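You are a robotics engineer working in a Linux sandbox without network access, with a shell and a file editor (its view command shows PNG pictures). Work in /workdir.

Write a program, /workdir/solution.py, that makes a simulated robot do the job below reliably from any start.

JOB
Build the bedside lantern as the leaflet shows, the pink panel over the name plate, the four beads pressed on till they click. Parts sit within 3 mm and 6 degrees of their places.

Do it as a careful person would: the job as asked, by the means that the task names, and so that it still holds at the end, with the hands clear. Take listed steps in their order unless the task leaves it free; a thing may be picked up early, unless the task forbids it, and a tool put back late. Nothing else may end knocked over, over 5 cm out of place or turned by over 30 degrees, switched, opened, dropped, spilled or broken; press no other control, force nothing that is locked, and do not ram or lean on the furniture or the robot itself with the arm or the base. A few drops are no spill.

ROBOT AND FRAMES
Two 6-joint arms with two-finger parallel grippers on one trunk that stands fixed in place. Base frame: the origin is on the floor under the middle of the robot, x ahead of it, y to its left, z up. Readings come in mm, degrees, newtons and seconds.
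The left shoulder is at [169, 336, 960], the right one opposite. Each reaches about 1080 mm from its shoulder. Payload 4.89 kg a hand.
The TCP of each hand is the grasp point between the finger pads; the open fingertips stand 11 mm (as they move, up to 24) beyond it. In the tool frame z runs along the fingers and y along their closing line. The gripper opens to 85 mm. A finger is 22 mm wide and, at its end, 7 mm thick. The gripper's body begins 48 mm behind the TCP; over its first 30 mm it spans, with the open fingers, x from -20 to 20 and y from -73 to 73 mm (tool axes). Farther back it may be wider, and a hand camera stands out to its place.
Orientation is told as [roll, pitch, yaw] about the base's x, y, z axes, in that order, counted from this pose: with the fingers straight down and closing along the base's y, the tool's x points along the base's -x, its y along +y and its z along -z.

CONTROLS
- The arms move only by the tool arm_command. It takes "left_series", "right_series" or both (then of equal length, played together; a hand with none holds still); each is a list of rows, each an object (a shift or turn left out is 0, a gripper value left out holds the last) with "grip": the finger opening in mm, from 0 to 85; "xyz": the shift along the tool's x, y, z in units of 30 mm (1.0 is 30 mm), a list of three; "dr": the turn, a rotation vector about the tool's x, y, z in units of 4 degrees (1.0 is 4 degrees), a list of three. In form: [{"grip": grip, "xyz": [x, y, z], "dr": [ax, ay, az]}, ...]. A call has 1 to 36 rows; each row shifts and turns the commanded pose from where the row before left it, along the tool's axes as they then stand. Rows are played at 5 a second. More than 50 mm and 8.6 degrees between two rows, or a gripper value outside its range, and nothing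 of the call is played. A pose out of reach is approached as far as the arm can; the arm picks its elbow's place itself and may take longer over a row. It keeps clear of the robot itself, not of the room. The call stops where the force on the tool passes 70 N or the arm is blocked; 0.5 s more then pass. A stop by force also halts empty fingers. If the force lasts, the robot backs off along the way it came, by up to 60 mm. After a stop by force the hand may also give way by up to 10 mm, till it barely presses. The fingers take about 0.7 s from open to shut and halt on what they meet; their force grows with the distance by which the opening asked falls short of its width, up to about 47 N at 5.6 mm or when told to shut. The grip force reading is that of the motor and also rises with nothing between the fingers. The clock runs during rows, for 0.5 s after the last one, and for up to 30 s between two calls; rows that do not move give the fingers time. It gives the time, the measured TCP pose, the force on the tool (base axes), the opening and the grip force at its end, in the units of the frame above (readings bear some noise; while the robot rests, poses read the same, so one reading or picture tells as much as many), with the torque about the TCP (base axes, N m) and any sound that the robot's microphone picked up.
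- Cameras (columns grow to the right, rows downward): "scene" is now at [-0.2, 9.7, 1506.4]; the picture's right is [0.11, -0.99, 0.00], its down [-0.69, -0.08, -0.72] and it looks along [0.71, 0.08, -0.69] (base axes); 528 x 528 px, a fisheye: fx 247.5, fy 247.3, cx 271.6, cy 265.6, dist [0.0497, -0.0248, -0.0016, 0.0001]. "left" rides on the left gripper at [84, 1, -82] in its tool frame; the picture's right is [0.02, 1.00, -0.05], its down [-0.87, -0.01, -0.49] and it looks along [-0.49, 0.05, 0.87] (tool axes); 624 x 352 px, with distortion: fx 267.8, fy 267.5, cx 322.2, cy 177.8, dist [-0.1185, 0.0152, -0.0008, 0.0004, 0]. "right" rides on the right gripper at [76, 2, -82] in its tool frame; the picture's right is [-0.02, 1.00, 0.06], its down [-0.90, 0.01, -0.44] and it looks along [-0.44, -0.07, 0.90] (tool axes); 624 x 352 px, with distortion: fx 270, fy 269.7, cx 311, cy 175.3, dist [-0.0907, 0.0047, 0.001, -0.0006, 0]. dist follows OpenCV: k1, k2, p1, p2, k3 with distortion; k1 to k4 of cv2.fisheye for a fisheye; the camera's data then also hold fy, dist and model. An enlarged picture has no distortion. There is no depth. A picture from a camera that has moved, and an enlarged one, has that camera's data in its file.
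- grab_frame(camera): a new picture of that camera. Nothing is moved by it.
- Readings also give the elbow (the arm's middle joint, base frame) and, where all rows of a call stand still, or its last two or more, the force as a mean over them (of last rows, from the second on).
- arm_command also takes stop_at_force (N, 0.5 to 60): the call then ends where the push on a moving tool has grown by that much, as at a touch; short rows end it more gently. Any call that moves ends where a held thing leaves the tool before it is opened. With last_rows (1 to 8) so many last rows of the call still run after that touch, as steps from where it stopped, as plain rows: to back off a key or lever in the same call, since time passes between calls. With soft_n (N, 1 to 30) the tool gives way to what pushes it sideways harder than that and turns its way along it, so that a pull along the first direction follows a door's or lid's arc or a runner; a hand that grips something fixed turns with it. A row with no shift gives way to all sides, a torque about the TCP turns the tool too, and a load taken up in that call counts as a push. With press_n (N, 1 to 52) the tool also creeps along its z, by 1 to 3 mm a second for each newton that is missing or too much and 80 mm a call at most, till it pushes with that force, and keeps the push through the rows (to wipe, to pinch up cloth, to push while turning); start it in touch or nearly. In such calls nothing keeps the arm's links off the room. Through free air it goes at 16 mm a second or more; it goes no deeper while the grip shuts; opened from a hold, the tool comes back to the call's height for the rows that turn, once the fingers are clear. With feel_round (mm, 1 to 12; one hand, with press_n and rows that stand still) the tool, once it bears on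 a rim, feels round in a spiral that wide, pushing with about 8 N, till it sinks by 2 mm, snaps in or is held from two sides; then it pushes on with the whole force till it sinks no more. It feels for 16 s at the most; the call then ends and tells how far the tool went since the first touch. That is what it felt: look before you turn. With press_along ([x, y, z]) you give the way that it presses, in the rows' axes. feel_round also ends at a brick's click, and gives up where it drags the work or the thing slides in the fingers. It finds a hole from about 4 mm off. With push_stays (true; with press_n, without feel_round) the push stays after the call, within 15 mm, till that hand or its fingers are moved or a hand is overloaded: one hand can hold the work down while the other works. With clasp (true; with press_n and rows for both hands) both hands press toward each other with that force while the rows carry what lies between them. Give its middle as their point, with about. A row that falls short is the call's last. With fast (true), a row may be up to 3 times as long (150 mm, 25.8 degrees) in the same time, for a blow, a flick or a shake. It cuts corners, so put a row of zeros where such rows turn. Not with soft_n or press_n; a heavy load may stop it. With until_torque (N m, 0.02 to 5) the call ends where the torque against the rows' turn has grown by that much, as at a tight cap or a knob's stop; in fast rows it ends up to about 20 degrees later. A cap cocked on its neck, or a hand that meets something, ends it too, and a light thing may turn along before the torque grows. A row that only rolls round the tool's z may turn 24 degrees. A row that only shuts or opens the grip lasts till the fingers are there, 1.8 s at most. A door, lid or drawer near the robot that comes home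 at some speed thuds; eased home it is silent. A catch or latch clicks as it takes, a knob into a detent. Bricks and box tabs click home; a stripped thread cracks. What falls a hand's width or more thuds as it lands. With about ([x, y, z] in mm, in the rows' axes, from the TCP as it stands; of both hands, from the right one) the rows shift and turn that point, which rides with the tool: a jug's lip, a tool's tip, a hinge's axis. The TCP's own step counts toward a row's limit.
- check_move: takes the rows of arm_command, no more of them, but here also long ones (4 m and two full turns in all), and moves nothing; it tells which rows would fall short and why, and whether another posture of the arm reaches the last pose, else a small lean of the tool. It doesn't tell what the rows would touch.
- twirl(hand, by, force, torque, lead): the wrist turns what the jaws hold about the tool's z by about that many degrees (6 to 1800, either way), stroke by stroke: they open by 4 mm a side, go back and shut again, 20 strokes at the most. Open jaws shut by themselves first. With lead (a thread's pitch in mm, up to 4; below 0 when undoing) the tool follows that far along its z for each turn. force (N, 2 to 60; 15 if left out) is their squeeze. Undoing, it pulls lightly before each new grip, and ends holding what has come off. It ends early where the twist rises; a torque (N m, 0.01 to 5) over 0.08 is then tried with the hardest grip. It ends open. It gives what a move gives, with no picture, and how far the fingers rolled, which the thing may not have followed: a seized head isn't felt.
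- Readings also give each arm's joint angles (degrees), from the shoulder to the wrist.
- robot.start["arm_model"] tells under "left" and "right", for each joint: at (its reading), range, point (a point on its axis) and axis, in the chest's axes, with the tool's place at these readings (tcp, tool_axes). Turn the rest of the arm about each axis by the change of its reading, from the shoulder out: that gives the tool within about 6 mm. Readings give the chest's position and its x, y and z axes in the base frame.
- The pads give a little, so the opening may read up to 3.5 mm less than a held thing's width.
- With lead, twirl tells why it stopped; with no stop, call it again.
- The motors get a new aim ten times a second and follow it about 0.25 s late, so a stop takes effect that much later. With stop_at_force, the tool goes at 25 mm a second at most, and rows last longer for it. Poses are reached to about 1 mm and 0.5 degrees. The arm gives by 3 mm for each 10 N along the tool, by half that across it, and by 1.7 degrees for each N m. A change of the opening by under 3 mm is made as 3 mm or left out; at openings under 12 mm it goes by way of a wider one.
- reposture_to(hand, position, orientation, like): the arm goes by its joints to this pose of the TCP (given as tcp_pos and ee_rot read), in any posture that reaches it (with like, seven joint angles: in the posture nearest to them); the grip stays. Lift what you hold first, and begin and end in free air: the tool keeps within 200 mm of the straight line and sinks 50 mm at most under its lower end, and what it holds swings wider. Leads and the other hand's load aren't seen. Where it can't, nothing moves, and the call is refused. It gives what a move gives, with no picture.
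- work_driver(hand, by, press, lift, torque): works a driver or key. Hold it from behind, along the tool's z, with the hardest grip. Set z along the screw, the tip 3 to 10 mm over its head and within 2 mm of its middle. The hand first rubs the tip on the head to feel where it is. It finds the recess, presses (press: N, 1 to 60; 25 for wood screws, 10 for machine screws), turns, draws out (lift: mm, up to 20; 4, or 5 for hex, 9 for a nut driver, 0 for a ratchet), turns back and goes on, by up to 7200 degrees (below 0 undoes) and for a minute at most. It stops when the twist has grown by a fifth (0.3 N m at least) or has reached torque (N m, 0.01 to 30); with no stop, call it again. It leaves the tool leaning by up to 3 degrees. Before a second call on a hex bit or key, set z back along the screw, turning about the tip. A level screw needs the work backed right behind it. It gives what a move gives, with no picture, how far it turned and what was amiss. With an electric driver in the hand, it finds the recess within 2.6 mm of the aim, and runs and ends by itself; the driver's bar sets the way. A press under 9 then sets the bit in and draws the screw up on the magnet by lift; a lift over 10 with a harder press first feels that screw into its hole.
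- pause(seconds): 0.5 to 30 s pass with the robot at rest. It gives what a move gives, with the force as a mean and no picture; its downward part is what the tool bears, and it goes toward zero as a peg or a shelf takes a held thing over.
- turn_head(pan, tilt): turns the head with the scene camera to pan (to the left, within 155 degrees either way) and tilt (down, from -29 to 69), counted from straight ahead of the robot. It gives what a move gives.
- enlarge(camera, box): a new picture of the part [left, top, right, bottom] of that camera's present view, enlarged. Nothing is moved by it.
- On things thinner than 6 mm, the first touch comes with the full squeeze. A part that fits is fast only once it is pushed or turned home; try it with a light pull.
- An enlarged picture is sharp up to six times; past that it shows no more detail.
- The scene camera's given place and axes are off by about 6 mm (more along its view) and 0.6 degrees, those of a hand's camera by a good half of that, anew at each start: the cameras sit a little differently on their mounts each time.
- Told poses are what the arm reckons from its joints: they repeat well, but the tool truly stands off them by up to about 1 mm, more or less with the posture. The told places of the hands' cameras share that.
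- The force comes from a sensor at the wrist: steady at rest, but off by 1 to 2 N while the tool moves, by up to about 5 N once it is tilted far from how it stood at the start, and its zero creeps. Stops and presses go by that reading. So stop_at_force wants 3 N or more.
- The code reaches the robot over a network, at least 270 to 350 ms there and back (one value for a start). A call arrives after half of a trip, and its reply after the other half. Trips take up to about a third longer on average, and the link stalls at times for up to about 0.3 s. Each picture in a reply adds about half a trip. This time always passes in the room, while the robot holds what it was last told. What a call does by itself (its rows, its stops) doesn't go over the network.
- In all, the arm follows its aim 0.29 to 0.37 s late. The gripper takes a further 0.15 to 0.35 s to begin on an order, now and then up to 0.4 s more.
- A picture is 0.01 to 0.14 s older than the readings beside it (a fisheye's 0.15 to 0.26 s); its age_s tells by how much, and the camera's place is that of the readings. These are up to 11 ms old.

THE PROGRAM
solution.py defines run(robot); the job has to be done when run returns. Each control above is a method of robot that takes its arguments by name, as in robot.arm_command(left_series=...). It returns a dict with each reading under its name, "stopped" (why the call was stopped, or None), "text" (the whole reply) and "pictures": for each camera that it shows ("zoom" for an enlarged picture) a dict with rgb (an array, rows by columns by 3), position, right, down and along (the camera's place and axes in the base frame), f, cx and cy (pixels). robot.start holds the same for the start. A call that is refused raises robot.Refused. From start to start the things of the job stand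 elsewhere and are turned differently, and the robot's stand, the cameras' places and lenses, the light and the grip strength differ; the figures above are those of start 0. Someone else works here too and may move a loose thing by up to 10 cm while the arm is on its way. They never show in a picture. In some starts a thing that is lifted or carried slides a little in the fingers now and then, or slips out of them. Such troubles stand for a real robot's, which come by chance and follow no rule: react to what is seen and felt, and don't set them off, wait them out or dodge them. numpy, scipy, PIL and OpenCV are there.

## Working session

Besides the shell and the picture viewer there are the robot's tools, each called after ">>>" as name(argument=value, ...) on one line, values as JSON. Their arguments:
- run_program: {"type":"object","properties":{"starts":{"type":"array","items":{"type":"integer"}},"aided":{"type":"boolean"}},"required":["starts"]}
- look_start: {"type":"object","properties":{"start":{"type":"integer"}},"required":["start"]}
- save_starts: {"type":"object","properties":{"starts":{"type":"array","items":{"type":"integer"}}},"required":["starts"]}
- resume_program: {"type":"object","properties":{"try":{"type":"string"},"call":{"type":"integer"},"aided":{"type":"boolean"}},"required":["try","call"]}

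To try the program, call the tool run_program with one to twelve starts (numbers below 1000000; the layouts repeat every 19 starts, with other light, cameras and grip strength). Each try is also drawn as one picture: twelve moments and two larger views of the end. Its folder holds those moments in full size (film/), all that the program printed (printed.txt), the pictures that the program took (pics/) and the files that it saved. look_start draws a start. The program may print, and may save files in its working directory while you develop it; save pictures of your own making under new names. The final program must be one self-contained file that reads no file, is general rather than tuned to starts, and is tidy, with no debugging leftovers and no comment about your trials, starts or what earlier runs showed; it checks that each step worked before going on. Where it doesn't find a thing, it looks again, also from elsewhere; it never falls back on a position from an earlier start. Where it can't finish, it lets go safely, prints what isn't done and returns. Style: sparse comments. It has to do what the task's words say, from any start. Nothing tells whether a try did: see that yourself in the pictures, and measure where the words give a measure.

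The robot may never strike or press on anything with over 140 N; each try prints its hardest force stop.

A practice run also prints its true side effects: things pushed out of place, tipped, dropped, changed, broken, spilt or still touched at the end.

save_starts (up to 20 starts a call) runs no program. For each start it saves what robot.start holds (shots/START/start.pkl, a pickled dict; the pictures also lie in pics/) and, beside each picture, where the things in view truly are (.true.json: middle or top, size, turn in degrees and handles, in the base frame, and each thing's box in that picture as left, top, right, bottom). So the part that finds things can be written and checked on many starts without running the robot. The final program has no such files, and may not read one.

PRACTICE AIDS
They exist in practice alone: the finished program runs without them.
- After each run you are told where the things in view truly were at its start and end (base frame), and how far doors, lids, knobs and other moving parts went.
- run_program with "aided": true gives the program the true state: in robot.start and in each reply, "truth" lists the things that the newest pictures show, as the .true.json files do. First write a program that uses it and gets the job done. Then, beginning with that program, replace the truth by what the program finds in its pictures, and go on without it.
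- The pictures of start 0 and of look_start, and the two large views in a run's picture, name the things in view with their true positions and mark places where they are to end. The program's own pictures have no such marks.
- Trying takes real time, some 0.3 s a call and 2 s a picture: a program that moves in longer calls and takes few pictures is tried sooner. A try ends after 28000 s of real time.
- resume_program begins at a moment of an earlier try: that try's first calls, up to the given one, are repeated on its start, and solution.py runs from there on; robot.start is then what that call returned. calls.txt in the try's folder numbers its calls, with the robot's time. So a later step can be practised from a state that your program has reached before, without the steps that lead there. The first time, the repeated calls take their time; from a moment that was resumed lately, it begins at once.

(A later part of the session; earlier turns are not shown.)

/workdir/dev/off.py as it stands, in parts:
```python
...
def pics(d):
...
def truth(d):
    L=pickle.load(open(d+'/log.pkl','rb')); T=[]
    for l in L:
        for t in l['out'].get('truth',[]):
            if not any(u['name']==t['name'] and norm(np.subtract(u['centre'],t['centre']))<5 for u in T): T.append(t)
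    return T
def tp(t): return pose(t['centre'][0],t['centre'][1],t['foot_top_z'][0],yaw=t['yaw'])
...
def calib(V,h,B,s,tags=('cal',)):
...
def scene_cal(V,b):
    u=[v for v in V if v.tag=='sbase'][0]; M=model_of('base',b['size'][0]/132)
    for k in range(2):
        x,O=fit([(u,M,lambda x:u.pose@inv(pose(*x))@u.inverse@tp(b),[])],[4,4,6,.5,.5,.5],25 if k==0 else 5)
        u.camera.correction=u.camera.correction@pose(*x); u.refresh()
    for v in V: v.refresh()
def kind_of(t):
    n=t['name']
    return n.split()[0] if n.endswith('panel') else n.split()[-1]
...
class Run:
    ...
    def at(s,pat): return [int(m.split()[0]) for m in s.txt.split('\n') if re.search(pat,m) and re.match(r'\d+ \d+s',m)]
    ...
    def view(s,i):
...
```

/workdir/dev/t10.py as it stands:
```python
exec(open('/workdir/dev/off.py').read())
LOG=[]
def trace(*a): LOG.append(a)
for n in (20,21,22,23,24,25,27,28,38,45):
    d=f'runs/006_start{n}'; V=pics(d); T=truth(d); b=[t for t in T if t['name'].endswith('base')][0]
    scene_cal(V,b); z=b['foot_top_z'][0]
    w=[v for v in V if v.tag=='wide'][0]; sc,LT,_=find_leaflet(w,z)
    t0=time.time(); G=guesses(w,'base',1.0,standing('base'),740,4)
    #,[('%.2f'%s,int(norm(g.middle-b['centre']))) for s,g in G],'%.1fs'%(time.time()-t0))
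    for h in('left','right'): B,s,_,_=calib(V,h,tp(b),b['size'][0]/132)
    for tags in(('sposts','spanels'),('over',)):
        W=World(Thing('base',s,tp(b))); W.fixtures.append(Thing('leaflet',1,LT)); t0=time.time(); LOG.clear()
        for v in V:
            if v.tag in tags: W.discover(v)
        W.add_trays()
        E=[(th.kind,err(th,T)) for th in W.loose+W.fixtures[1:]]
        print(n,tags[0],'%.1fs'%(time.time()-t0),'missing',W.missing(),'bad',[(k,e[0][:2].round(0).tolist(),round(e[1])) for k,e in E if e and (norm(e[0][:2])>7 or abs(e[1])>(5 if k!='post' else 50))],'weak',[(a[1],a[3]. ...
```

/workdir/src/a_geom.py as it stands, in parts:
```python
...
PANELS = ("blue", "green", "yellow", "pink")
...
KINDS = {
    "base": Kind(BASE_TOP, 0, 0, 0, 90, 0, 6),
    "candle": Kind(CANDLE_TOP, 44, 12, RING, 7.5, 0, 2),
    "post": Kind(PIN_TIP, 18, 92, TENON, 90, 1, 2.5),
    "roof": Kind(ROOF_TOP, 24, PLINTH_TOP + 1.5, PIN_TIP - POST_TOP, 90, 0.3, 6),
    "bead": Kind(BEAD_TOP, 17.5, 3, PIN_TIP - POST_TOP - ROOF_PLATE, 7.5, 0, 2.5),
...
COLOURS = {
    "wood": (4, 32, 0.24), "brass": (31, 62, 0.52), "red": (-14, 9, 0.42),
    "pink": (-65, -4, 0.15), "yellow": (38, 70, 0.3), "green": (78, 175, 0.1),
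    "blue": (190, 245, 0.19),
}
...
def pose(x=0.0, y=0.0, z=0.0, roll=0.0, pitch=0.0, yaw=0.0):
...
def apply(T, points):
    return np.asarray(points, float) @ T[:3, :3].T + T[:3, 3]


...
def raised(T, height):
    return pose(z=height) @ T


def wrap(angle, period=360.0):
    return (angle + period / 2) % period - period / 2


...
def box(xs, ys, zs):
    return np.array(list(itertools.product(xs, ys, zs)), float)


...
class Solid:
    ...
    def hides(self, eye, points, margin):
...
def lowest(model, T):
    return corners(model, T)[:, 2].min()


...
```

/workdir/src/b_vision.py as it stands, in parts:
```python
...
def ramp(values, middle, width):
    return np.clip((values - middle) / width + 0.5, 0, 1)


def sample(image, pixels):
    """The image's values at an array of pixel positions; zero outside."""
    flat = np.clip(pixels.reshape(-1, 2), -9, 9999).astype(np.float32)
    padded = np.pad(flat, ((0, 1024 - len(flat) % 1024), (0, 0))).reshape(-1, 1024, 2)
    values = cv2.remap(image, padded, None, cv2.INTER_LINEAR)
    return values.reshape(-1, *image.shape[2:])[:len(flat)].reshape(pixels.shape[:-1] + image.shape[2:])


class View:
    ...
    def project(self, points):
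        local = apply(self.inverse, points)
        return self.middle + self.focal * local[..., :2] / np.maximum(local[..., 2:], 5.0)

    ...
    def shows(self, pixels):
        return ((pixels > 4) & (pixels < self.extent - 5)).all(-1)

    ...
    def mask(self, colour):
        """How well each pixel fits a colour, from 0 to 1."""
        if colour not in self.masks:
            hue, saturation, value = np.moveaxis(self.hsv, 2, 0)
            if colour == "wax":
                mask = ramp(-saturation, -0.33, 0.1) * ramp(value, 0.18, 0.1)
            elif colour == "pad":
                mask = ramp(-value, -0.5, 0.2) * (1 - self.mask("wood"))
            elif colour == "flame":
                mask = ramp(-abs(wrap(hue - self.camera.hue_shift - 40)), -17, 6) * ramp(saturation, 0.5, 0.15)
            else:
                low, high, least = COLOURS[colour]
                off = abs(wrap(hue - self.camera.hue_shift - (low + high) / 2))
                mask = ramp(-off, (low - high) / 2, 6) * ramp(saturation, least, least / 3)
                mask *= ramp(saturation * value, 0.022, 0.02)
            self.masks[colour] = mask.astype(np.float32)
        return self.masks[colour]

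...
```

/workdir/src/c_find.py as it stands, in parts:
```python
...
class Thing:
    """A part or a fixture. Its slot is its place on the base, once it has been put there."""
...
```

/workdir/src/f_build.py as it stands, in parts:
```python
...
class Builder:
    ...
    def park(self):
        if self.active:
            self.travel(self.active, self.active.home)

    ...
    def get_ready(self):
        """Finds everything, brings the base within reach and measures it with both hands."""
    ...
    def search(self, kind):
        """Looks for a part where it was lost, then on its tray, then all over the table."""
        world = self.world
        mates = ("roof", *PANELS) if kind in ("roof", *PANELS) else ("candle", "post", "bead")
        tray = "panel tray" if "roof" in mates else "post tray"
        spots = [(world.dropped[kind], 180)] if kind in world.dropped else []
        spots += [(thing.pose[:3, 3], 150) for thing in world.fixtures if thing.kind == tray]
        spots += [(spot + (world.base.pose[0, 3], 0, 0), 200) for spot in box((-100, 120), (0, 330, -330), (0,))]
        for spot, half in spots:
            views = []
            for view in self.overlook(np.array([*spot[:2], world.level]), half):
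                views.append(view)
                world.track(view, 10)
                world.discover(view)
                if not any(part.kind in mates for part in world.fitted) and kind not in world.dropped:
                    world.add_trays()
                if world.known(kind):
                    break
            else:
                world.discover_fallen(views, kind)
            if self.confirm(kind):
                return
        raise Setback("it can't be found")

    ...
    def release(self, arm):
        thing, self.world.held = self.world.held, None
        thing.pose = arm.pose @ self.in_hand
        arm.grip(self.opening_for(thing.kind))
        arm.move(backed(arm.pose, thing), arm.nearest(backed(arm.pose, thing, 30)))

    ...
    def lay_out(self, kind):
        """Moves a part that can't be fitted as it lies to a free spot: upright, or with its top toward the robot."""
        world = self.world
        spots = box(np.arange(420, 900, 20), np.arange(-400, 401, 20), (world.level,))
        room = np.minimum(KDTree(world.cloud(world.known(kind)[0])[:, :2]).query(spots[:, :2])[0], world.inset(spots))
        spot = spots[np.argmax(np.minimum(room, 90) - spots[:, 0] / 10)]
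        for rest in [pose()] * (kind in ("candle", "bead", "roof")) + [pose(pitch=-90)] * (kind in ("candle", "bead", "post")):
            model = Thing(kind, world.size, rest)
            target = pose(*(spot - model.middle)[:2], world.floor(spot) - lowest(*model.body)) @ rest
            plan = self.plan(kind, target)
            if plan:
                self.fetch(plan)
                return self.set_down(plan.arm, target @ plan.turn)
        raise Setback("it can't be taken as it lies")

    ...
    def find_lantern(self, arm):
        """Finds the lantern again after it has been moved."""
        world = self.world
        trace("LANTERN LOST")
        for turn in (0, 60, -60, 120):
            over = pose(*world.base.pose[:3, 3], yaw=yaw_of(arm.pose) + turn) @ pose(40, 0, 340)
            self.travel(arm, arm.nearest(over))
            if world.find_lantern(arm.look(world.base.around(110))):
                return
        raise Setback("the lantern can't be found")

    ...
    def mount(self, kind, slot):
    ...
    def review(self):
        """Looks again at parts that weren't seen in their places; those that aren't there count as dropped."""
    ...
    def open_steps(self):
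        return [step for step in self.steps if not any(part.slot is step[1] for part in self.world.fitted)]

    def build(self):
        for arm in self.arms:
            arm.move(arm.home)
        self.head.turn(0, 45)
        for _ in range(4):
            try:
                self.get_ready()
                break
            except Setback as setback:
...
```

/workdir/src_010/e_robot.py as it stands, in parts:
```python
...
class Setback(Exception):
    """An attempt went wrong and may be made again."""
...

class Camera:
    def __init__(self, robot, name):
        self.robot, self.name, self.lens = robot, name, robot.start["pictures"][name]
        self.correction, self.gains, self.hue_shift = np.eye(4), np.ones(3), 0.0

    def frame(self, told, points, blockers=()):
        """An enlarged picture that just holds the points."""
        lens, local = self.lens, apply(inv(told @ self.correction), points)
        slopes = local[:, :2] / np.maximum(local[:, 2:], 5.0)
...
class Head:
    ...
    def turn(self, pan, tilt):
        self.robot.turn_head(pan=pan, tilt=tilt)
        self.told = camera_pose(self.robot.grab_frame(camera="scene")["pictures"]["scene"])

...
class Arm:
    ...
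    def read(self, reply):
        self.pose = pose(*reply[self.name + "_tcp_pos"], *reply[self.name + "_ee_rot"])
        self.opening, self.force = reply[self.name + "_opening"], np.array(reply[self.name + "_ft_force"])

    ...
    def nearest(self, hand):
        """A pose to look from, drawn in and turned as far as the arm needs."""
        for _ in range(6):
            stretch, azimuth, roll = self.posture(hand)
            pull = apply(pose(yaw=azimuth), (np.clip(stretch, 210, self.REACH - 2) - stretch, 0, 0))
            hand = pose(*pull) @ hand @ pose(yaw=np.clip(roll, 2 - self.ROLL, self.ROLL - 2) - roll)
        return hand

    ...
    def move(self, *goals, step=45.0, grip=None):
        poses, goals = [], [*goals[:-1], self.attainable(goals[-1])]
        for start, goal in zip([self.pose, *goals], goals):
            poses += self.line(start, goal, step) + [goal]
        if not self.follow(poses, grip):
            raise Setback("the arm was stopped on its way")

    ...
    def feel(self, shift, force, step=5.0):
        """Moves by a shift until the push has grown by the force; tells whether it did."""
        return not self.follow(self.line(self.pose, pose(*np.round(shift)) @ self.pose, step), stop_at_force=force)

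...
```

```bash
cd /workdir && cat > dev/t15.py <<'EOF'
exec(open('/workdir/dev/off.py').read())
def trace(*a): pass
def stats(name,views,T,s):
    out={}
    for v in views:
        things=[Thing(kind_of(t),s,tp(t)) for t in (v.truth if T is None else T) if kind_of(t) in KINDS]
        for th in things:
            if th.kind not in PANELS: continue
            P=apply(th.pose,box(np.linspace(-32,32,12),(0,),np.linspace(30,100,12))*s)
            d=v.eye-th.middle
            if abs(d@th.pose[:3,1])<.3*norm(d): continue
            ok=v.shows(v.project(P))
            for m,Q in [o.body for o in things if o is not th]+v.blockers:
                for so in m:
                    if so.normal is None: ok&=~so.hides(apply(inv(Q),v.eye),apply(inv(Q),P),5)
            if ok.sum()>30: out.setdefault((v.name,th.kind),[]).append(np.r_[np.median(cv2.cvtColor(sample(v.rgb,v.project(P[ok]))[None]/255,cv2.COLOR_RGB2HSV)[0],0),v.camera.hue_shift])
    for c in('scene','left','right'):
        r=[(k,np.array(out[c,k])) for k in PANELS if (c,k) in out]
        if r: print(name,c[0],'sh %.0f'%r[0][1][0,3],' '.join('%s %.0f-%.0f/%.2f'%(k[0],a[:,0].min(),a[:,0].max(),a[:,1].min()) for k,a in r))
for n in (20,21,22,23,24,25,27,28,38,45):
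    d=f'runs/006_start{n}'; V=pics(d); T=truth(d); b=[t for t in T if t['name'].endswith('base')][0]
    scene_cal(V,b)
    for h in('left','right'): B,s,_,_=calib(V,h,tp(b),b['size'][0]/132)
    stats(n,V,[t for t in T if 'size' in t],s)
for d in sorted(glob.glob('runs/008*')+glob.glob('runs/01*')):
    R=Run(d[5:]); stats(d[5:],[R.view(i) for i in R.files if i>R.at('adjust scene')[0]],None,R.size)
EOF
python3 dev/t15.py
```

```text
20 s sh 8 b 187-192/0.16 g 87-87/0.24 y 48-49/0.55 p 355-356/0.30
20 r sh 8 b 186-186/0.17 g 89-89/0.23 y 49-49/0.54 p 354-354/0.28
21 s sh -2 b 201-203/0.39 g 115-116/0.28 y 45-46/0.60 p 354-354/0.37
21 l sh -0 p 348-348/0.37
21 r sh -1 b 203-203/0.45 g 122-122/0.27 y 45-46/0.60 p 348-348/0.38
22 s sh 1 b 216-217/0.31 g 102-104/0.16 y 48-49/0.49 p 333-334/0.30
22 l sh 2 b 216-216/0.32 g 102-102/0.20
22 r sh 2 b 216-216/0.35 g 111-111/0.15 y 48-48/0.50 p 329-329/0.29
23 s sh 5 b 222-223/0.41 g 141-143/0.25 y 54-57/0.48 p 333-336/0.28
23 l sh 5 b 223-223/0.44 g 138-138/0.24 y 55-55/0.50 p 335-335/0.28
23 r sh 6 y 53-53/0.50
24 s sh 1 b 211-213/0.38 g 110-111/0.28 y 48-50/0.49 p 331-332/0.27
24 l sh 2 b 212-212/0.41 g 110-111/0.28 y 48-51/0.46 p 332-332/0.27
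24 r sh 2 b 212-212/0.37 g 110-112/0.26 y 48-48/0.48
25 s sh -2 b 216-216/0.43 g 133-134/0.24 y 51-51/0.43 p 325-327/0.24
25 r sh -1 b 216-216/0.42 g 132-132/0.24 y 51-51/0.44 p 324-324/0.24
27 s sh -3 b 210-211/0.37 g 103-106/0.19 y 44-45/0.44 p 332-333/0.30
27 l sh -4 y 43-43/0.50
27 r sh -3 b 211-211/0.38 g 115-115/0.18 y 44-48/0.42 p 327-327/0.28
28 s sh 7 b 197-199/0.23 g 117-117/0.25 y 49-50/0.52 p 6-7/0.24
28 l sh 7 y 53-53/0.45
28 r sh 7 b 205-205/0.30 g 124-124/0.26 y 49-49/0.54 p 8-8/0.25
38 s sh -1 b 206-207/0.40 g 125-127/0.26 y 51-53/0.42 p 323-326/0.22
38 l sh -2 y 51-51/0.43 p 323-323/0.21
45 s sh 3 b 218-219/0.47 g 145-146/0.29 y 55-56/0.47 p 329-331/0.26
45 l sh 4 y 54-54/0.49 p 328-328/0.25
008_start1 s sh -0 b 202-209/0.21 g 92-94/0.19 y 42-44/0.48 p 342-343/0.29
008_start1 l sh -0 y 59-60/0.33
008_start1 r sh -0 b 202-203/0.20 g 97-100/0.15 y 44-45/0.46 p 331-333/0.26
008_start12 s sh 5 b 220-220/0.41 g 145-146/0.20 y 52-54/0.42 p 332-336/0.27
008_start12 l sh 5 b 209-221/0.35 g 129-160/0.20 y 51-59/0.38 p 325-333/0.25
008_start12 r sh 5 p 348-348/0.30
008_start13 s sh -0 b 212-212/0.42 g 128-128/0.27 y 51-52/0.48 p 331-332/0.26
008_start13 l sh 1 b 210-212/0.44 g 121-141/0.25 y 48-55/0.45 p 311-311/0.21
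008_start13 r sh 1 g 110-119/0.26
008_start14 s sh -1 b 204-205/0.32 g 110-111/0.25 y 43-44/0.55 p 353-354/0.33
008_start14 l sh -0 y 58-58/0.39
008_start14 r sh -0 b 205-213/0.37 g 117-151/0.23 y 44-49/0.51 p 4-356/0.33
008_start16 s sh 2 b 212-212/0.36 g 130-131/0.25 y 44-46/0.47 p 343-344/0.29
008_start16 l sh 1 b 189-211/0.24 g 108-143/0.24 y 47-53/0.42 p 326-338/0.24
008_start16 r sh 1 y 43-44/0.47 p 342-345/0.26
008_start6 s sh 6 b 217-218/0.40 g 138-138/0.24 y 56-56/0.42 p 337-338/0.22
008_start6 l sh 6 b 217-220/0.40 g 136-141/0.23 y 56-56/0.42 p 339-340/0.22
008_start6 r sh 6 b 212-219/0.31 g 133-148/0.24 y 53-58/0.38 p 333-336/0.20
010_start3 s sh -1 b 213-213/0.30 g 108-109/0.18 y 46-47/0.49 p 333-334/0.30
010_start3 r sh 0 g 112-127/0.17 y 46-46/0.51 p 332-333/0.30
010_start7 s sh 8 b 215-217/0.36 g 121-148/0.24 y 54-64/0.43 p 321-351/0.19
010_start8 s sh -2 b 214-215/0.41 g 105-110/0.17 y 44-48/0.45 p 332-334/0.31
010_start8 l sh -4 b 215-216/0.48 y 47-48/0.44
010_start8 r sh -3 b 214-216/0.33 g 134-142/0.27 y 41-44/0.49 p 329-329/0.31
```

```bash
cd /workdir && python3 - <<'EOF'
p='src/a_geom.py'; s=open(p).read()
s=s.replace('''"pink": (-65, -4, 0.15), "yellow": (38, 70, 0.3), "green": (78, 175, 0.1),
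    "blue": (190, 245, 0.19),''','''"pink": (-65, 8, 0.14), "yellow": (35, 70, 0.28), "green": (74, 170, 0.1),
    "blue": (174, 240, 0.125),''').replace('"wood": (4, 32, 0.24)','"wood": (5, 32, 0.24)')
open(p,'w').write(s)
p='src/b_vision.py'; s=open(p).read()
s=s.replace('''            hue, saturation, value = np.moveaxis(self.hsv, 2, 0)
''','''            hue, saturation, value = np.moveaxis(self.hsv, 2, 0)
            hue = hue - self.camera.hue_shift * ramp(-abs(wrap(hue - 20)), -40, 50)
''').replace("wrap(hue - self.camera.hue_shift - 40)","wrap(hue - 40)").replace("wrap(hue - self.camera.hue_shift - (low + high) / 2)","wrap(hue - (low + high) / 2)").replace("least, least / 3)","least, max(least / 3, 0.06))")
open(p,'w').write(s)
p='src/f_build.py'; s=open(p).read()
a=s.index("    def build(self):")
s=s[:a]+'''    def prepare(self):
        for arm in self.arms:
            arm.move(arm.home)
        for pan, tilt in ((0, 45), (0, 45), (12, 38), (-12, 38), (0, 52), (0, 45)):
            self.head.turn(pan, tilt)
            try:
                return self.get_ready()
            except Setback as setback:
                trace("SETBACK", setback)
                reason = str(setback)
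                self.park()
        raise Setback(reason)

    def assemble(self):
        world, tries, reason = self.world, collections.Counter(), "it doesn't stay in its place"
        while self.open_steps():
            kind, slot = self.open_steps()[0]
            tries[len(world.fitted)] += 1
            if tries[len(world.fitted)] > 8:
                raise Setback(f"{kind}: {reason}")
            try:
                if tries[len(world.fitted)] == 1 and kind in ("candle", self.panels[0][0]):
                    self.search(kind)
                self.mount(kind, slot)
                self.review()
            except Slipped as slip:
                trace("SLIPPED", kind, self.active.pose[:3, 3])
                world.dropped[kind], world.held, reason = self.active.pose[:3, 3], None, str(slip)
                self.active.move(self.active.nearest(raised(self.active.pose, 60)))
            except Setback as setback:
                trace("SETBACK", kind, setback)
                reason = str(setback)
                tries[len(world.fitted)] += 3 * isinstance(setback, Stuck)

    def build(self):
        self.prepare()
        self.assemble()

    def let_go(self):
        """Lowers what a hand still holds till it rests, and takes the hands away."""
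        if self.world and self.world.held:
            arm = self.active
            arm.least_opening = None
            arm.feel((0, 0, self.world.level - lowest(self.world.held.model, arm.pose @ self.in_hand)), 5)
            self.release(arm)
        self.park()

    def undone(self):
        if not self.steps:
            return ["the whole lantern"]
        unpressed = sum(part.kind == "bead" and not part.fast for part in self.world.fitted)
        return ([kind + " panel" * (kind in PANELS) + " not fitted" for kind, _ in self.open_steps()]
                + ["bead didn't click"] * unpressed)


def run(robot):
    builder = Builder(robot)
    for stage in (builder.build, builder.let_go):
        try:
            stage()
        except (Setback, robot.Refused, ValueError, IndexError) as trouble:
            trace("STOPPED", traceback.format_exc()[-900:])
            print("Stopped:", trouble)
    trace("END", builder.undone())
    print("Not done: " + ", ".join(builder.undone()) if builder.undone() else "The lantern is built.")
'''
s=s.replace('raise Setback("it can\'t be found")','raise Stuck("it can\'t be found")').replace('raise Setback("it can\'t be taken as it lies")','raise Stuck("it can\'t be taken as it lies")').replace('raise Setback("the lantern can\'t be found")','raise Stuck("the lantern can\'t be found")')
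open(p,'w').write(s)
p='src/e_robot.py'; s=open(p).read()
s=s.replace('''class Camera:''','''class Stuck(Setback):
    """Another attempt is unlikely to go better."""


class Camera:''',1)
open(p,'w').write(s)
EOF
python3 dev/t12.py | awk '{print $1,$2,$(NF-2),$(NF-1)}' | sort -k3 | head -5; python3 dev/t10.py; ./build.sh
```

```text
008_start16:34 0.92 0.64 b2g3y1p0
008_start16:9 0.92 0.67 b2g3y1p0
008_start13:33 0.92 0.77 g2b3y1p0
008_start1:8 0.92 0.84 g2b3y1p0
010_start3:32 0.91 0.84 g2b3y1p0
20 sposts 3.3s missing ['blue', 'bead'] bad [('panel tray', [6.0, 6.0], -6)] weak [('green', '0.69')]
20 over 4.8s missing [] bad [('yellow', [27.0, -61.0], -2)] weak [('yellow', '0.69'), ('blue', '0.73')]
21 sposts 3.6s missing [] bad [] weak []
21 over 3.8s missing ['post'] bad [] weak [('post', '0.72')]
22 sposts 2.7s missing [] bad [] weak [('bead', '0.69')]
22 over 4.0s missing [] bad [] weak []
23 sposts 3.0s missing ['yellow'] bad [] weak []
23 over 3.0s missing ['post'] bad [] weak [('post', '0.72'), ('post', '0.74')]
24 sposts 2.7s missing [] bad [] weak []
24 over 3.1s missing [] bad [] weak [('green', '0.73'), ('post', '0.70'), ('post', '0.68')]
25 sposts 2.2s missing ['bead'] bad [] weak [('bead', '0.72')]
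25 over 4.4s missing [] bad [] weak []
27 sposts 2.0s missing [] bad [] weak []
27 over 3.9s missing [] bad [] weak []
28 sposts 3.2s missing [] bad [] weak [('bead', '0.72')]
28 over 3.8s missing [] bad [] weak []
38 sposts 2.5s missing ['candle', 'pink', 'roof', 'bead'] bad [] weak []
38 over 2.3s missing ['bead'] bad [] weak []
45 sposts 1.9s missing ['bead'] bad [] weak []
45 over 2.1s missing [] bad [] weak [('bead', '0.74')]
1706 solution.py
```

>>> run_program(starts=[57,59,3,62,7,8,28,67,68,72,74,75], aided=true)

```text
start 57: the program ran to its end; ended at 926 s after 409 calls; force stops 1, the hardest at 70 N; side effects: none; picture: runs/011_start57/film.png
truly, at the start (base frame, mm): lantern base middle [899.0, 34.0, 756.0], turned -26.0 degrees; battery candle middle [934.0, -222.0, 777.0], turned 55.0 degrees; corner post middle [779.0, -306.0, 826.0], turned -94.0 degrees; corner post middle [783.0, -251.0, 826.0], turned -94.0 degrees; corner post middle [787.0, -195.0, 826.0], turned 173.0 degrees; corner post middle [791.0, -140.0, 826.0], turned -6.0 degrees; yellow lantern panel middle [758.0, 230.0, 804.0], turned 88.0 degrees; pink lantern panel middle [763.0, 343.0, 804.0], turned 88.0 degrees; blue lantern panel middle [707.0, 232.0, 804.0], turned 88.0 degrees; green lantern panel middle [711.0, 345.0, 804.0], turned 88.0 degrees; lantern roof middle [876.0, 297.0, 759.0], turned -87.0 degrees; roof bead middle [909.0, -313.0, 752.0], turned 50.0 degrees; roof bead middle [845.0, -289.0, 752.0], turned 39.0 degrees; roof bead middle [977.0, -275.0, 752.0], turned -125.0 degrees; roof bead middle [815.0, -333.0, 752.0], turned -23.0 degrees; lantern panel tray middle [819.0, 284.0, 751.0], turned 88.0 degrees
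truly, at the end (base frame, mm): lantern base middle [763.0, 9.0, 756.0], turned -27.0 degrees; battery candle middle [763.0, 10.0, 803.0], turned 72.0 degrees; corner post middle [742.0, 78.0, 829.0], turned -27.0 degrees; corner post middle [695.0, -13.0, 829.0], turned -117.0 degrees; corner post middle [786.0, -60.0, 829.0], turned -27.0 degrees; yellow lantern panel middle [809.0, -14.0, 828.0], turned 63.0 degrees; pink lantern panel middle [741.0, -37.0, 828.0], turned -27.0 degrees; blue lantern panel middle [787.0, 55.0, 828.0], turned 152.0 degrees; green lantern panel middle [719.0, 33.0, 828.0], turned 63.0 degrees; lantern roof middle [764.0, 9.0, 907.0], turned -27.0 degrees; roof bead middle [695.0, -13.0, 907.0], turned 7.0 degrees; roof bead middle [786.0, -60.0, 907.0], turned 40.0 degrees










































































































































































































































































































































































































































































































































































































































































































































































































































































































































































































































































































































































































































































































































































































































































































































































































































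


























































































































































































































































































































































































































































































































































































































































































































































































































































































73 SETBACK the base isn't where it was seen; 409 END [] cpu 76

start 59: the program ran to its end; ended at 779 s after 350 calls; force stops 0; side effects: none; picture: runs/011_start59/film.png
truly, at the start (base frame, mm): lantern base middle [695.0, 192.0, 752.0], turned -35.0 degrees; battery candle middle [539.0, 548.0, 772.0], turned -144.0 degrees; corner post middle [662.0, 603.0, 817.0], turned 111.0 degrees; corner post middle [680.0, 555.0, 817.0], turned -71.0 degrees; corner post middle [699.0, 507.0, 817.0], turned 111.0 degrees; corner post middle [717.0, 458.0, 817.0], turned 110.0 degrees; yellow lantern panel middle [729.0, -2.0, 797.0], turned -80.0 degrees; pink lantern panel middle [775.0, 6.0, 797.0], turned -80.0 degrees; blue lantern panel middle [794.0, -97.0, 797.0], turned -80.0 degrees; green lantern panel middle [748.0, -105.0, 797.0], turned -80.0 degrees; lantern roof middle [639.0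, -66.0, 755.0], turned 104.0 degrees; roof bead middle [644.0, 443.0, 749.0], turned 177.0 degrees; roof bead middle [615.0, 589.0, 749.0], turned 143.0 degrees; roof bead middle [557.0, 371.0, 749.0], turned 27.0 degrees; roof bead middle [551.0, 454.0, 749.0], turned 69.0 degrees; lantern post tray middle [611.0, 500.0, 748.0], turned -69.0 degrees
truly, at the end (base frame, mm): lantern base middle [616.0, 163.0, 752.0], turned -36.0 degrees; battery candle middle [616.0, 163.0, 796.0], turned 119.0 degrees; corner post middle [682.0, 173.0, 820.0], turned -37.0 degrees; corner post middle [606.0, 230.0, 820.0], turned -126.0 degrees; corner post middle [549.0, 153.0, 820.0], turned 54.0 degrees; corner post middle [626.0, 96.0, 820.0], turned 54.0 degrees; yellow lantern panel middle [654.0, 135.0, 819.0], turned -126.0 degrees; pink lantern panel middle [588.0, 125.0, 819.0], turned -36.0 degrees; blue lantern panel middle [645.0, 201.0, 819.0], turned 143.0 degrees; green lantern panel middle [578.0, 191.0, 819.0], turned -126.0 degrees; lantern roof middle [615.0, 162.0, 893.0], turned 143.0 degrees; roof bead middle [606.0, 230.0, 893.0], turned 125.0 degrees; roof bead middle [549.0, 153.0, 893.0], turned 150.0 degrees; roof bead middle [626.0, 96.0, 893.0], turned -36.0 degrees; roof bead middle [682.0, 173.0, 893.0], turned 48.0 degrees; lantern post tray middle [612.0, 501.0, 748.0], turned -69.0 degrees



























































































































































































































































































































































































































































































































































































































































































































































































































































































































































































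






















































































































































































































































































































































































































































































































































































































































































































































































































































































































































































































































































































































































































































































































































































































































































































































































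350 END [] cpu 60

start 3: the program ran to its end; ended at 787 s after 346 calls; force stops 0; side effects: none; picture: runs/011_start3/film.png
truly, at the start (base frame, mm): lantern base middle [564.0, 142.0, 758.0], turned 120.0 degrees; battery candle middle [410.0, 440.0, 779.0], turned -14.0 degrees; corner post middle [613.0, 483.0, 827.0], turned 86.0 degrees; corner post middle [609.0, 428.0, 827.0], turned 86.0 degrees; corner post middle [606.0, 373.0, 827.0], turned 86.0 degrees; corner post middle [602.0, 318.0, 827.0], turned 86.0 degrees; yellow lantern panel middle [666.0, -29.0, 806.0], turned -78.0 degrees; pink lantern panel middle [690.0, -139.0, 806.0], turned -78.0 degrees; green lantern panel middle [740.0, -128.0, 806.0], turned -78.0 degrees; blue lantern panel middle [716.0, -18.0, 806.0], turned -78.0 degrees; lantern roof middle [571.0, -113.0, 761.0], turned -92.0 degrees; roof bead middle [518.0, 447.0, 754.0], turned 5.0 degrees; roof bead middle [467.0, 364.0, 754.0], turned 2.0 degrees; roof bead middle [423.0, 328.0, 754.0], turned 60.0 degrees; roof bead middle [567.0, 315.0, 754.0], turned 150.0 degrees; lantern panel tray middle [620.0, -96.0, 752.0], turned -78.0 degrees
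truly, at the end (base frame, mm): lantern base middle [564.0, 142.0, 758.0], turned 120.0 degrees; battery candle middle [564.0, 141.0, 804.0], turned -28.0 degrees; corner post middle [546.0, 72.0, 830.0], turned 30.0 degrees; corner post middle [494.0, 160.0, 830.0], turned -150.0 degrees; corner post middle [634.0, 123.0, 830.0], turned -60.0 degrees; corner post middle [583.0, 212.0, 830.0], turned 120.0 degrees; yellow lantern panel middle [539.0, 186.0, 829.0], turned -150.0 degrees; pink lantern panel middle [609.0, 167.0, 829.0], turned -60.0 degrees; green lantern panel middle [519.0, 117.0, 829.0], turned -60.0 degrees; blue lantern panel middle [591.0, 98.0, 829.0], turned -150.0 degrees; lantern roof middle [564.0, 142.0, 909.0], turned -60.0 degrees; roof bead middle [634.0, 123.0, 908.0], turned -34.0 degrees; roof bead middle [546.0, 72.0, 908.0], turned -80.0 degrees; roof bead middle [494.0, 160.0, 908.0], turned 9.0 degrees; roof bead middle [583.0, 212.0, 908.0], turned -174.0 degrees; lantern post tray middle [517.0, 406.0, 753.0], turned -94.0 degrees





























































































































































































































































































































































































































































































































































































































































































































































































































































































































































































































































































































































































































































































































































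































































































































































































































































































































































































































































































































































































































































































































































































































































































































































































































































































































































































248 RETRY roof -0.1; 346 END [] cpu 60

start 62: the program ran to its end; ended at 784 s after 348 calls; force stops 0; side effects: none; picture: runs/011_start62/film.png
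truly, at the start (base frame, mm): lantern base middle [781.0, -67.0, 755.0], turned 100.0 degrees; battery candle middle [532.0, -334.0, 774.0], turned 153.0 degrees; corner post middle [714.0, -239.0, 816.0], turned 86.0 degrees; corner post middle [710.0, -287.0, 816.0], turned 86.0 degrees; corner post middle [707.0, -336.0, 816.0], turned -4.0 degrees; corner post middle [703.0, -384.0, 816.0], turned -3.0 degrees; yellow lantern panel middle [767.0, 142.0, 797.0], turned -96.0 degrees; pink lantern panel middle [777.0, 240.0, 797.0], turned -96.0 degrees; blue lantern panel middle [822.0, 236.0, 797.0], turned -96.0 degrees; green lantern panel middle [812.0, 137.0, 797.0], turned -96.0 degrees; lantern roof middle [686.0, 205.0, 758.0], turned 82.0 degrees; roof bead middle [661.0, -261.0, 751.0], turned -35.0 degrees; roof bead middle [674.0, -231.0, 751.0], turned -28.0 degrees; roof bead middle [569.0, -260.0, 751.0], turned 175.0 degrees; roof bead middle [651.0, -348.0, 751.0], turned 161.0 degrees; lantern panel tray middle [721.0, 196.0, 750.0], turned -96.0 degrees
truly, at the end (base frame, mm): lantern base middle [718.0, -36.0, 755.0], turned 99.0 degrees; corner post middle [756.0, 15.0, 819.0], turned 99.0 degrees; corner post middle [769.0, -74.0, 819.0], turned 9.0 degrees; corner post middle [681.0, -88.0, 819.0], turned 8.0 degrees; corner post middle [667.0, 1.0, 819.0], turned -172.0 degrees; yellow lantern panel middle [712.0, 8.0, 818.0], turned 9.0 degrees; pink lantern panel middle [763.0, -29.0, 818.0], turned 99.0 degrees; blue lantern panel middle [673.0, -43.0, 818.0], turned -81.0 degrees; green lantern panel middle [726.0, -81.0, 818.0], turned 9.0 degrees; lantern roof middle [718.0, -37.0, 888.0], turned 99.0 degrees; roof bead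 middle [769.0, -74.0, 887.0], turned -71.0 degrees; roof bead middle [756.0, 15.0, 887.0], turned -3.0 degrees; pink pyjama shorts middle [635.0, -633.0, 772.0], its own corners (two of the hem, then the upper outer ends) [[618.0, -677.0, 740.0], [747.0, -686.0, 740.0], [761.0, -582.0, 745.0], [618.0, -536.0, 741.0]], the middle of its top edge [712.0, -623.0, 740.0], 18% lying open





























































































































































































































































































































































































































































































































































































































































































































































































































































































































































































































































































































































































































































































































































































































































































































































































































































































































































































































































































































































































































































































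




















































































































































































































































































































































































































































































348 END [] cpu 49

start 7: the program ran to its end; ended at 713 s after 304 calls; force stops 0; side effects: none; picture: runs/011_start7/film.png
truly, at the start (base frame, mm): lantern base middle [600.0, -84.0, 753.0], turned 13.0 degrees; battery candle middle [626.0, -374.0, 774.0], turned -14.0 degrees; corner post middle [496.0, -431.0, 824.0], turned -97.0 degrees; corner post middle [502.0, -375.0, 824.0], turned -97.0 degrees; corner post middle [509.0, -319.0, 824.0], turned -97.0 degrees; corner post middle [515.0, -263.0, 824.0], turned -97.0 degrees; yellow lantern panel middle [543.0, 183.0, 802.0], turned 80.0 degrees; pink lantern panel middle [563.0, 295.0, 802.0], turned 80.0 degrees; blue lantern panel middle [492.0, 192.0, 802.0], turned 80.0 degrees; green lantern panel middle [512.0, 305.0, 802.0], turned 80.0 degrees; lantern roof middle [668.0, 219.0, 756.0], turned 163.0 degrees; roof bead middle [643.0, -287.0, 749.0], turned 130.0 degrees; roof bead middle [554.0, -311.0, 749.0], turned 100.0 degrees; roof bead middle [709.0, -269.0, 749.0], turned -60.0 degrees; roof bead middle [680.0, -385.0, 749.0], turned 157.0 degrees; lantern panel tray middle [613.0, 228.0, 747.0], turned 80.0 degrees
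truly, at the end (base frame, mm): lantern base middle [600.0, -84.0, 753.0], turned 13.0 degrees; battery candle middle [599.0, -83.0, 800.0], turned -1.0 degrees; corner post middle [639.0, -18.0, 827.0], turned 13.0 degrees; corner post middle [537.0, -43.0, 827.0], turned 103.0 degrees; corner post middle [561.0, -148.0, 827.0], turned 103.0 degrees; corner post middle [663.0, -127.0, 827.0], turned -78.0 degrees; yellow lantern panel middle [652.0, -68.0, 839.0], turned 104.0 degrees; pink lantern panel middle [612.0, -137.0, 826.0], turned 12.0 degrees; blue lantern panel middle [587.0, -31.0, 826.0], turned -166.0 degrees; green lantern panel middle [549.0, -95.0, 826.0], turned -76.0 degrees; lantern roof middle [668.0, 218.0, 756.0], turned 163.0 degrees; roof bead middle [643.0, -287.0, 749.0], turned 130.0 degrees; roof bead middle [554.0, -310.0, 749.0], turned 100.0 degrees; roof bead middle [708.0, -269.0, 749.0], turned -60.0 degrees; roof bead middle [680.0, -385.0, 749.0], turned 157.0 degrees; pink pyjama shorts middle [572.0, -618.0, 768.0], its own corners (two of the hem, then the upper outer ends) [[558.0, -662.0, 736.0], [687.0, -665.0, 736.0], [696.0, -561.0, 740.0], [550.0, -522.0, 737.0]], the middle of its top edge [649.0, -604.0, 736.0], 18% lying open










































































































































































































































































































































































































































































































































































































































































































































































































































































































































































































































































































































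

























































































































































































































































































































































































































































































































































































































































































































































































































210 REVIEW post; 228 FEEL ROUND pink 128.8; 229 RETRY pink 123.8; 241 REVIEW post; 245 REVIEW yellow; 264 FEEL ROUND roof 19.8; 265 RETRY roof 19.5; 268 LANTERN LOST; 276 SET DOWN roof [667.27 218.72 739.5 ] [-0. -0.  1.]; 280 SETBACK roof the lantern can't be found; 289 LANTERN LOST; 297 SET DOWN roof [667.57 218.86 739.43] [ 0. -0.  1.]; 302 SETBACK roof the lantern can't be found; 302 STOPPED Traceback (most recent call last):
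  File "solution.py", line 1647, in run
    stage()
    ~~~~~^^
  F; 304 END ['roof not fitted', 'bead not fitted', 'bead not fitted', 'bead not fitted', 'bead not fi cpu 60

start 8: the program ran to its end; ended at 746 s after 337 calls; force stops 0; side effects: none; picture: runs/011_start8/film.png
truly, at the start (base frame, mm): lantern base middle [744.0, -17.0, 749.0], turned 72.0 degrees; battery candle middle [611.0, 300.0, 767.0], turned -153.0 degrees; corner post middle [708.0, 306.0, 810.0], turned 74.0 degrees; corner post middle [695.0, 259.0, 810.0], turned 75.0 degrees; corner post middle [682.0, 212.0, 810.0], turned 75.0 degrees; corner post middle [669.0, 164.0, 810.0], turned 75.0 degrees; yellow lantern panel middle [749.0, -199.0, 791.0], turned -90.0 degrees; pink lantern panel middle [704.0, -299.0, 791.0], turned -90.0 degrees; blue lantern panel middle [704.0, -199.0, 791.0], turned -90.0 degrees; green lantern panel middle [749.0, -299.0, 791.0], turned -90.0 degrees; lantern roof middle [618.0, -247.0, 751.0], turned -91.0 degrees; roof bead middle [622.0, 159.0, 745.0], turned -180.0 degrees; roof bead middle [641.0, 213.0, 745.0], turned -5.0 degrees; roof bead middle [661.0, 248.0, 745.0], turned 65.0 degrees; roof bead middle [534.0, 323.0, 745.0], turned -66.0 degrees; lantern post tray middle [611.0, 256.0, 744.0], turned -105.0 degrees
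truly, at the end (base frame, mm): lantern base middle [744.0, -17.0, 749.0], turned 72.0 degrees; battery candle middle [745.0, -17.0, 790.0], turned -171.0 degrees; corner post middle [687.0, -46.0, 813.0], turned -18.0 degrees; corner post middle [716.0, 40.0, 813.0], turned 72.0 degrees; corner post middle [773.0, -74.0, 813.0], turned -108.0 degrees; corner post middle [802.0, 12.0, 813.0], turned 162.0 degrees; yellow lantern panel middle [759.0, 26.0, 812.0], turned 162.0 degrees; blue lantern panel middle [701.0, -3.0, 812.0], turned -108.0 degrees; green lantern panel middle [730.0, -60.0, 812.0], turned -19.0 degrees; lantern roof middle [745.0, -16.0, 882.0], turned -108.0 degrees; roof bead middle [802.0, 12.0, 882.0], turned -93.0 degrees; roof bead middle [687.0, -46.0, 882.0], turned 4.0 degrees; roof bead middle [773.0, -74.0, 882.0], turned 46.0 degrees; roof bead middle [716.0, 40.0, 882.0], turned -85.0 degrees















































































































































































































































































































































































































































































































































































































































































































































































































































































































































































































































































































































































































































































































































































































































































































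


































































































































































































































































































































































































































































































































































































































































































































































































































































































































































































































































337 END [] cpu 64

start 28: the program ran to its end; ended at 787 s after 366 calls; force stops 0; side effects: none; picture: runs/011_start28/film.png
truly, at the start (base frame, mm): lantern base middle [611.0, 19.0, 766.0], turned 33.0 degrees; battery candle middle [556.0, 276.0, 785.0], turned 121.0 degrees; corner post middle [714.0, 337.0, 827.0], turned 94.0 degrees; corner post middle [717.0, 288.0, 827.0], turned 94.0 degrees; corner post middle [720.0, 240.0, 827.0], turned 94.0 degrees; corner post middle [724.0, 191.0, 827.0], turned 94.0 degrees; yellow lantern panel middle [630.0, -185.0, 809.0], turned -84.0 degrees; pink lantern panel middle [684.0, -279.0, 809.0], turned -84.0 degrees; green lantern panel middle [639.0, -284.0, 809.0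], turned -84.0 degrees; blue lantern panel middle [674.0, -180.0, 809.0], turned -84.0 degrees; lantern roof middle [541.0, -243.0, 769.0], turned -89.0 degrees; roof bead middle [678.0, 289.0, 762.0], turned 12.0 degrees; roof bead middle [632.0, 324.0, 762.0], turned 167.0 degrees; roof bead middle [557.0, 336.0, 762.0], turned -162.0 degrees; roof bead middle [657.0, 176.0, 762.0], turned 113.0 degrees; lantern post tray middle [639.0, 259.0, 762.0], turned -86.0 degrees
truly, at the end (base frame, mm): lantern base middle [689.0, 41.0, 766.0], turned 32.0 degrees; battery candle middle [689.0, 41.0, 809.0], turned 78.0 degrees; corner post middle [703.0, 103.0, 830.0], turned 32.0 degrees; corner post middle [627.0, 56.0, 830.0], turned 32.0 degrees; corner post middle [675.0, -21.0, 830.0], turned 122.0 degrees; corner post middle [751.0, 27.0, 830.0], turned 32.0 degrees; green lantern panel middle [665.0, 80.0, 829.0], turned 32.0 degrees; blue lantern panel middle [651.0, 17.0, 829.0], turned 122.0 degrees; lantern roof middle [688.0, 41.0, 899.0], turned -58.0 degrees; roof bead middle [675.0, -21.0, 899.0], turned -45.0 degrees; roof bead middle [626.0, 56.0, 899.0], turned 138.0 degrees; roof bead middle [703.0, 103.0, 899.0], turned 50.0 degrees; roof bead middle [751.0, 27.0, 899.0], turned -170.0 degrees; pink pyjama shorts middle [649.0, -560.0, 783.0], its own corners (two of the hem, then the upper outer ends) [[638.0, -605.0, 751.0], [768.0, -597.0, 751.0], [768.0, -493.0, 755.0], [620.0, -466.0, 752.0]], the middle of its top edge [725.0, -540.0, 751.0], 18% lying open













































































































































































































































































































































































































































































































































































































































































































































































































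

















































































































































































































































































































































































































































































































































































































































































































































































































































































































































































































































































































































































































































































































































































































































































































































































































































































































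20 SETBACK the base wasn't felt; 325 LANTERN LOST; 366 END [] cpu 59

start 67: the program ran to its end; ended at 528 s after 229 calls; force stops 0; side effects: none; picture: runs/011_start67/film.png
truly, at the start (base frame, mm): lantern base middle [657.0, 119.0, 748.0], turned 0.0 degrees; battery candle middle [812.0, -204.0, 769.0], turned -101.0 degrees; corner post middle [641.0, -300.0, 817.0], turned -76.0 degrees; corner post middle [628.0, -247.0, 817.0], turned -76.0 degrees; corner post middle [615.0, -194.0, 817.0], turned -76.0 degrees; corner post middle [601.0, -141.0, 817.0], turned 102.0 degrees; yellow lantern panel middle [474.0, 416.0, 796.0], turned 100.0 degrees; pink lantern panel middle [524.0, 425.0, 796.0], turned 100.0 degrees; blue lantern panel middle [494.0, 307.0, 796.0], turned 100.0 degrees; green lantern panel middle [544.0, 315.0, 796.0], turned 100.0 degrees; lantern roof middle [640.0, 371.0, 751.0], turned -72.0 degrees; roof bead middle [758.0, -125.0, 744.0], turned 154.0 degrees; roof bead middle [735.0, -215.0, 744.0], turned -112.0 degrees; roof bead middle [762.0, -251.0, 744.0], turned -80.0 degrees; lantern panel tray middle [591.0, 380.0, 743.0], turned 100.0 degrees; lantern post tray middle [708.0, -199.0, 743.0], turned 104.0 degrees
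truly, at the end (base frame, mm): lantern base middle [657.0, 119.0, 748.0], turned 0.0 degrees; battery candle middle [657.0, 119.0, 794.0], turned -71.0 degrees; corner post middle [606.0, 170.0, 820.0], turned 89.0 degrees; corner post middle [606.0, 68.0, 820.0], turned -90.0 degrees; corner post middle [707.0, 68.0, 820.0], turned -91.0 degrees; corner post middle [708.0, 169.0, 820.0], turned 179.0 degrees; yellow lantern panel middle [653.0, 229.0, 753.0], turned -108.0 degrees; pink lantern panel middle [524.0, 425.0, 796.0], turned 100.0 degrees; blue lantern panel middle [657.0, 168.0, 819.0], turned 180.0 degrees; green lantern panel middle [606.0, 118.0, 819.0], turned 89.0 degrees; lantern roof middle [640.0, 373.0, 751.0], turned -73.0 degrees; roof bead middle [695.0, -239.0, 744.0], turned 114.0 degrees; roof bead middle [758.0, -125.0, 744.0], turned 154.0 degrees; roof bead middle [735.0, -215.0, 744.0], turned -112.0 degrees; roof bead middle [762.0, -251.0, 744.0], turned -80.0 degrees; lantern panel tray middle [591.0, 380.0, 743.0], turned 100.0 degrees


























































































































































































































































































































































































































































































































































































































































































































































































































































































































































































































































































































































































































































































































































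
































































































































































































































































































































































































































































































































































































































































































































































































153 FEEL ROUND post 24.2; 155 RETRY post 5.3; 215 SLIPPED yellow [ 686.3  161.1 1027.3]; 228 SETBACK yellow it can't be taken as it lies; 228 SETBACK yellow it can't be taken as it lies; 228 STOPPED Traceback (most recent call last):
  File "solution.py", line 1647, in run
    stage()
    ~~~~~^^
  F; 229 END ['yellow panel not fitted', 'pink panel not fitted', 'roof not fitted', 'bead not fitted', 'bead not fitte cpu 36

start 68: the program ran to its end; ended at 513 s after 231 calls; force stops 0; side effects: none; picture: runs/011_start68/film.png
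truly, at the start (base frame, mm): lantern base middle [768.0, -180.0, 766.0], turned -114.0 degrees; battery candle middle [692.0, -462.0, 784.0], turned 163.0 degrees; corner post middle [529.0, -502.0, 827.0], turned -88.0 degrees; corner post middle [527.0, -453.0, 827.0], turned -88.0 degrees; corner post middle [526.0, -405.0, 827.0], turned -88.0 degrees; corner post middle [524.0, -357.0, 827.0], turned -88.0 degrees; yellow lantern panel middle [623.0, 80.0, 808.0], turned 81.0 degrees; pink lantern panel middle [639.0, 178.0, 808.0], turned 81.0 degrees; blue lantern panel middle [683.0, 171.0, 808.0], turned 81.0 degrees; green lantern panel middle [668.0, 74.0, 808.0], turned 81.0 degrees; lantern roof middle [758.0, 121.0, 768.0], turned 170.0 degrees; roof bead middle [643.0, -503.0, 762.0], turned -45.0 degrees; roof bead middle [633.0, -456.0, 762.0], turned -7.0 degrees; roof bead middle [680.0, -515.0, 762.0], turned -97.0 degrees; roof bead middle [581.0, -451.0, 762.0], turned 34.0 degrees; lantern post tray middle [605.0, -427.0, 762.0], turned 92.0 degrees
truly, at the end (base frame, mm): lantern base middle [672.0, -94.0, 766.0], turned -107.0 degrees; battery candle middle [672.0, -94.0, 807.0], turned 166.0 degrees; corner post middle [617.0, -124.0, 829.0], turned 163.0 degrees; corner post middle [642.0, -38.0, 829.0], turned 74.0 degrees; corner post middle [702.0, -149.0, 829.0], turned -18.0 degrees; corner post middle [728.0, -64.0, 829.0], turned -107.0 degrees; yellow lantern panel middle [535.0, 97.0, 751.0], turned 82.0 degrees; pink lantern panel middle [639.0, 178.0, 808.0], turned 81.0 degrees; blue lantern panel middle [715.0, -106.0, 828.0], turned 74.0 degrees; green lantern panel middle [685.0, -51.0, 828.0], turned 164.0 degrees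; lantern roof middle [758.0, 121.0, 768.0], turned 170.0 degrees; roof bead middle [644.0, -503.0, 762.0], turned -45.0 degrees; roof bead middle [634.0, -456.0, 762.0], turned -7.0 degrees; roof bead middle [680.0, -515.0, 762.0], turned -97.0 degrees; roof bead middle [581.0, -451.0, 762.0], turned 34.0 degrees; pink pyjama shorts middle [613.0, -699.0, 783.0], its own corners (two of the hem, then the upper outer ends) [[596.0, -742.0, 751.0], [725.0, -754.0, 751.0], [741.0, -651.0, 755.0], [599.0, -602.0, 752.0]], the middle of its top edge [691.0, -691.0, 751.0], 18% lying open

















































































































































































































































































































































































































































































































































































































































































































































































































































































































































































































































































































































































































































































































































































































































































































































































































































































































































































































































































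


































































































































































































































































































177 RETRY blue -6.2; 217 SLIPPED yellow [ 627.1   81.5 1016.8]; 230 SETBACK yellow it can't be taken as it lies; 230 SETBACK yellow it can't be taken as it lies; 230 STOPPED Traceback (most recent call last):
  File "solution.py", line 1647, in run
    stage()
    ~~~~~^^
  F; 231 END ['yellow panel not fitted', 'pink panel not fitted', 'roof not fitted', 'bead not fitted', 'bead not fitte cpu 30

start 72: the program ran to its end; ended at 643 s after 272 calls; force stops 0; side effects: none; picture: runs/011_start72/film.png
truly, at the start (base frame, mm): lantern base middle [744.0, 22.0, 763.0], turned 71.0 degrees; battery candle middle [684.0, -264.0, 784.0], turned 77.0 degrees; corner post middle [549.0, -393.0, 831.0], turned 99.0 degrees; corner post middle [539.0, -340.0, 831.0], turned 11.0 degrees; corner post middle [529.0, -287.0, 831.0], turned -172.0 degrees; corner post middle [520.0, -234.0, 831.0], turned -79.0 degrees; yellow lantern panel middle [560.0, 215.0, 810.0], turned 86.0 degrees; pink lantern panel middle [510.0, 218.0, 810.0], turned 86.0 degrees; green lantern panel middle [517.0, 328.0, 810.0], turned 86.0 degrees; blue lantern panel middle [555.0, 334.0, 808.0], turned 83.0 degrees; lantern roof middle [671.0, 293.0, 766.0], turned -83.0 degrees; roof bead middle [567.0, -261.0, 759.0], turned -167.0 degrees; roof bead middle [697.0, -346.0, 759.0], turned 70.0 degrees; roof bead middle [629.0, -300.0, 759.0], turned -4.0 degrees; roof bead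 middle [547.0, -208.0, 759.0], turned -93.0 degrees; lantern post tray middle [621.0, -298.0, 758.0], turned 100.0 degrees
truly, at the end (base frame, mm): lantern base middle [744.0, 22.0, 763.0], turned 71.0 degrees; battery candle middle [743.0, 22.0, 809.0], turned 103.0 degrees; corner post middle [680.0, -9.0, 834.0], turned -19.0 degrees; corner post middle [713.0, 85.0, 834.0], turned 161.0 degrees; corner post middle [775.0, -42.0, 834.0], turned -109.0 degrees; corner post middle [807.0, 53.0, 834.0], turned 161.0 degrees; yellow lantern panel middle [759.0, 69.0, 833.0], turned 162.0 degrees; pink lantern panel middle [578.0, 214.0, 769.0], turned 91.0 degrees; green lantern panel middle [696.0, 37.0, 833.0], turned -109.0 degrees; blue lantern panel middle [728.0, -26.0, 833.0], turned -19.0 degrees; lantern roof middle [671.0, 293.0, 766.0], turned -83.0 degrees; roof bead middle [567.0, -261.0, 759.0], turned -167.0 degrees; roof bead middle [697.0, -346.0, 759.0], turned 70.0 degrees; roof bead middle [629.0, -300.0, 759.0], turned -4.0 degrees; roof bead middle [547.0, -208.0, 759.0], turned -93.0 degrees; pink pyjama shorts middle [654.0, -573.0, 779.0], its own corners (two of the hem, then the upper outer ends) [[642.0, -618.0, 747.0], [771.0, -614.0, 747.0], [774.0, -509.0, 751.0], [627.0, -479.0, 748.0]], the middle of its top edge [730.0, -555.0, 747.0], 18% lying open





































































































































































































































































































































































































































































































































































































































































































































































































































































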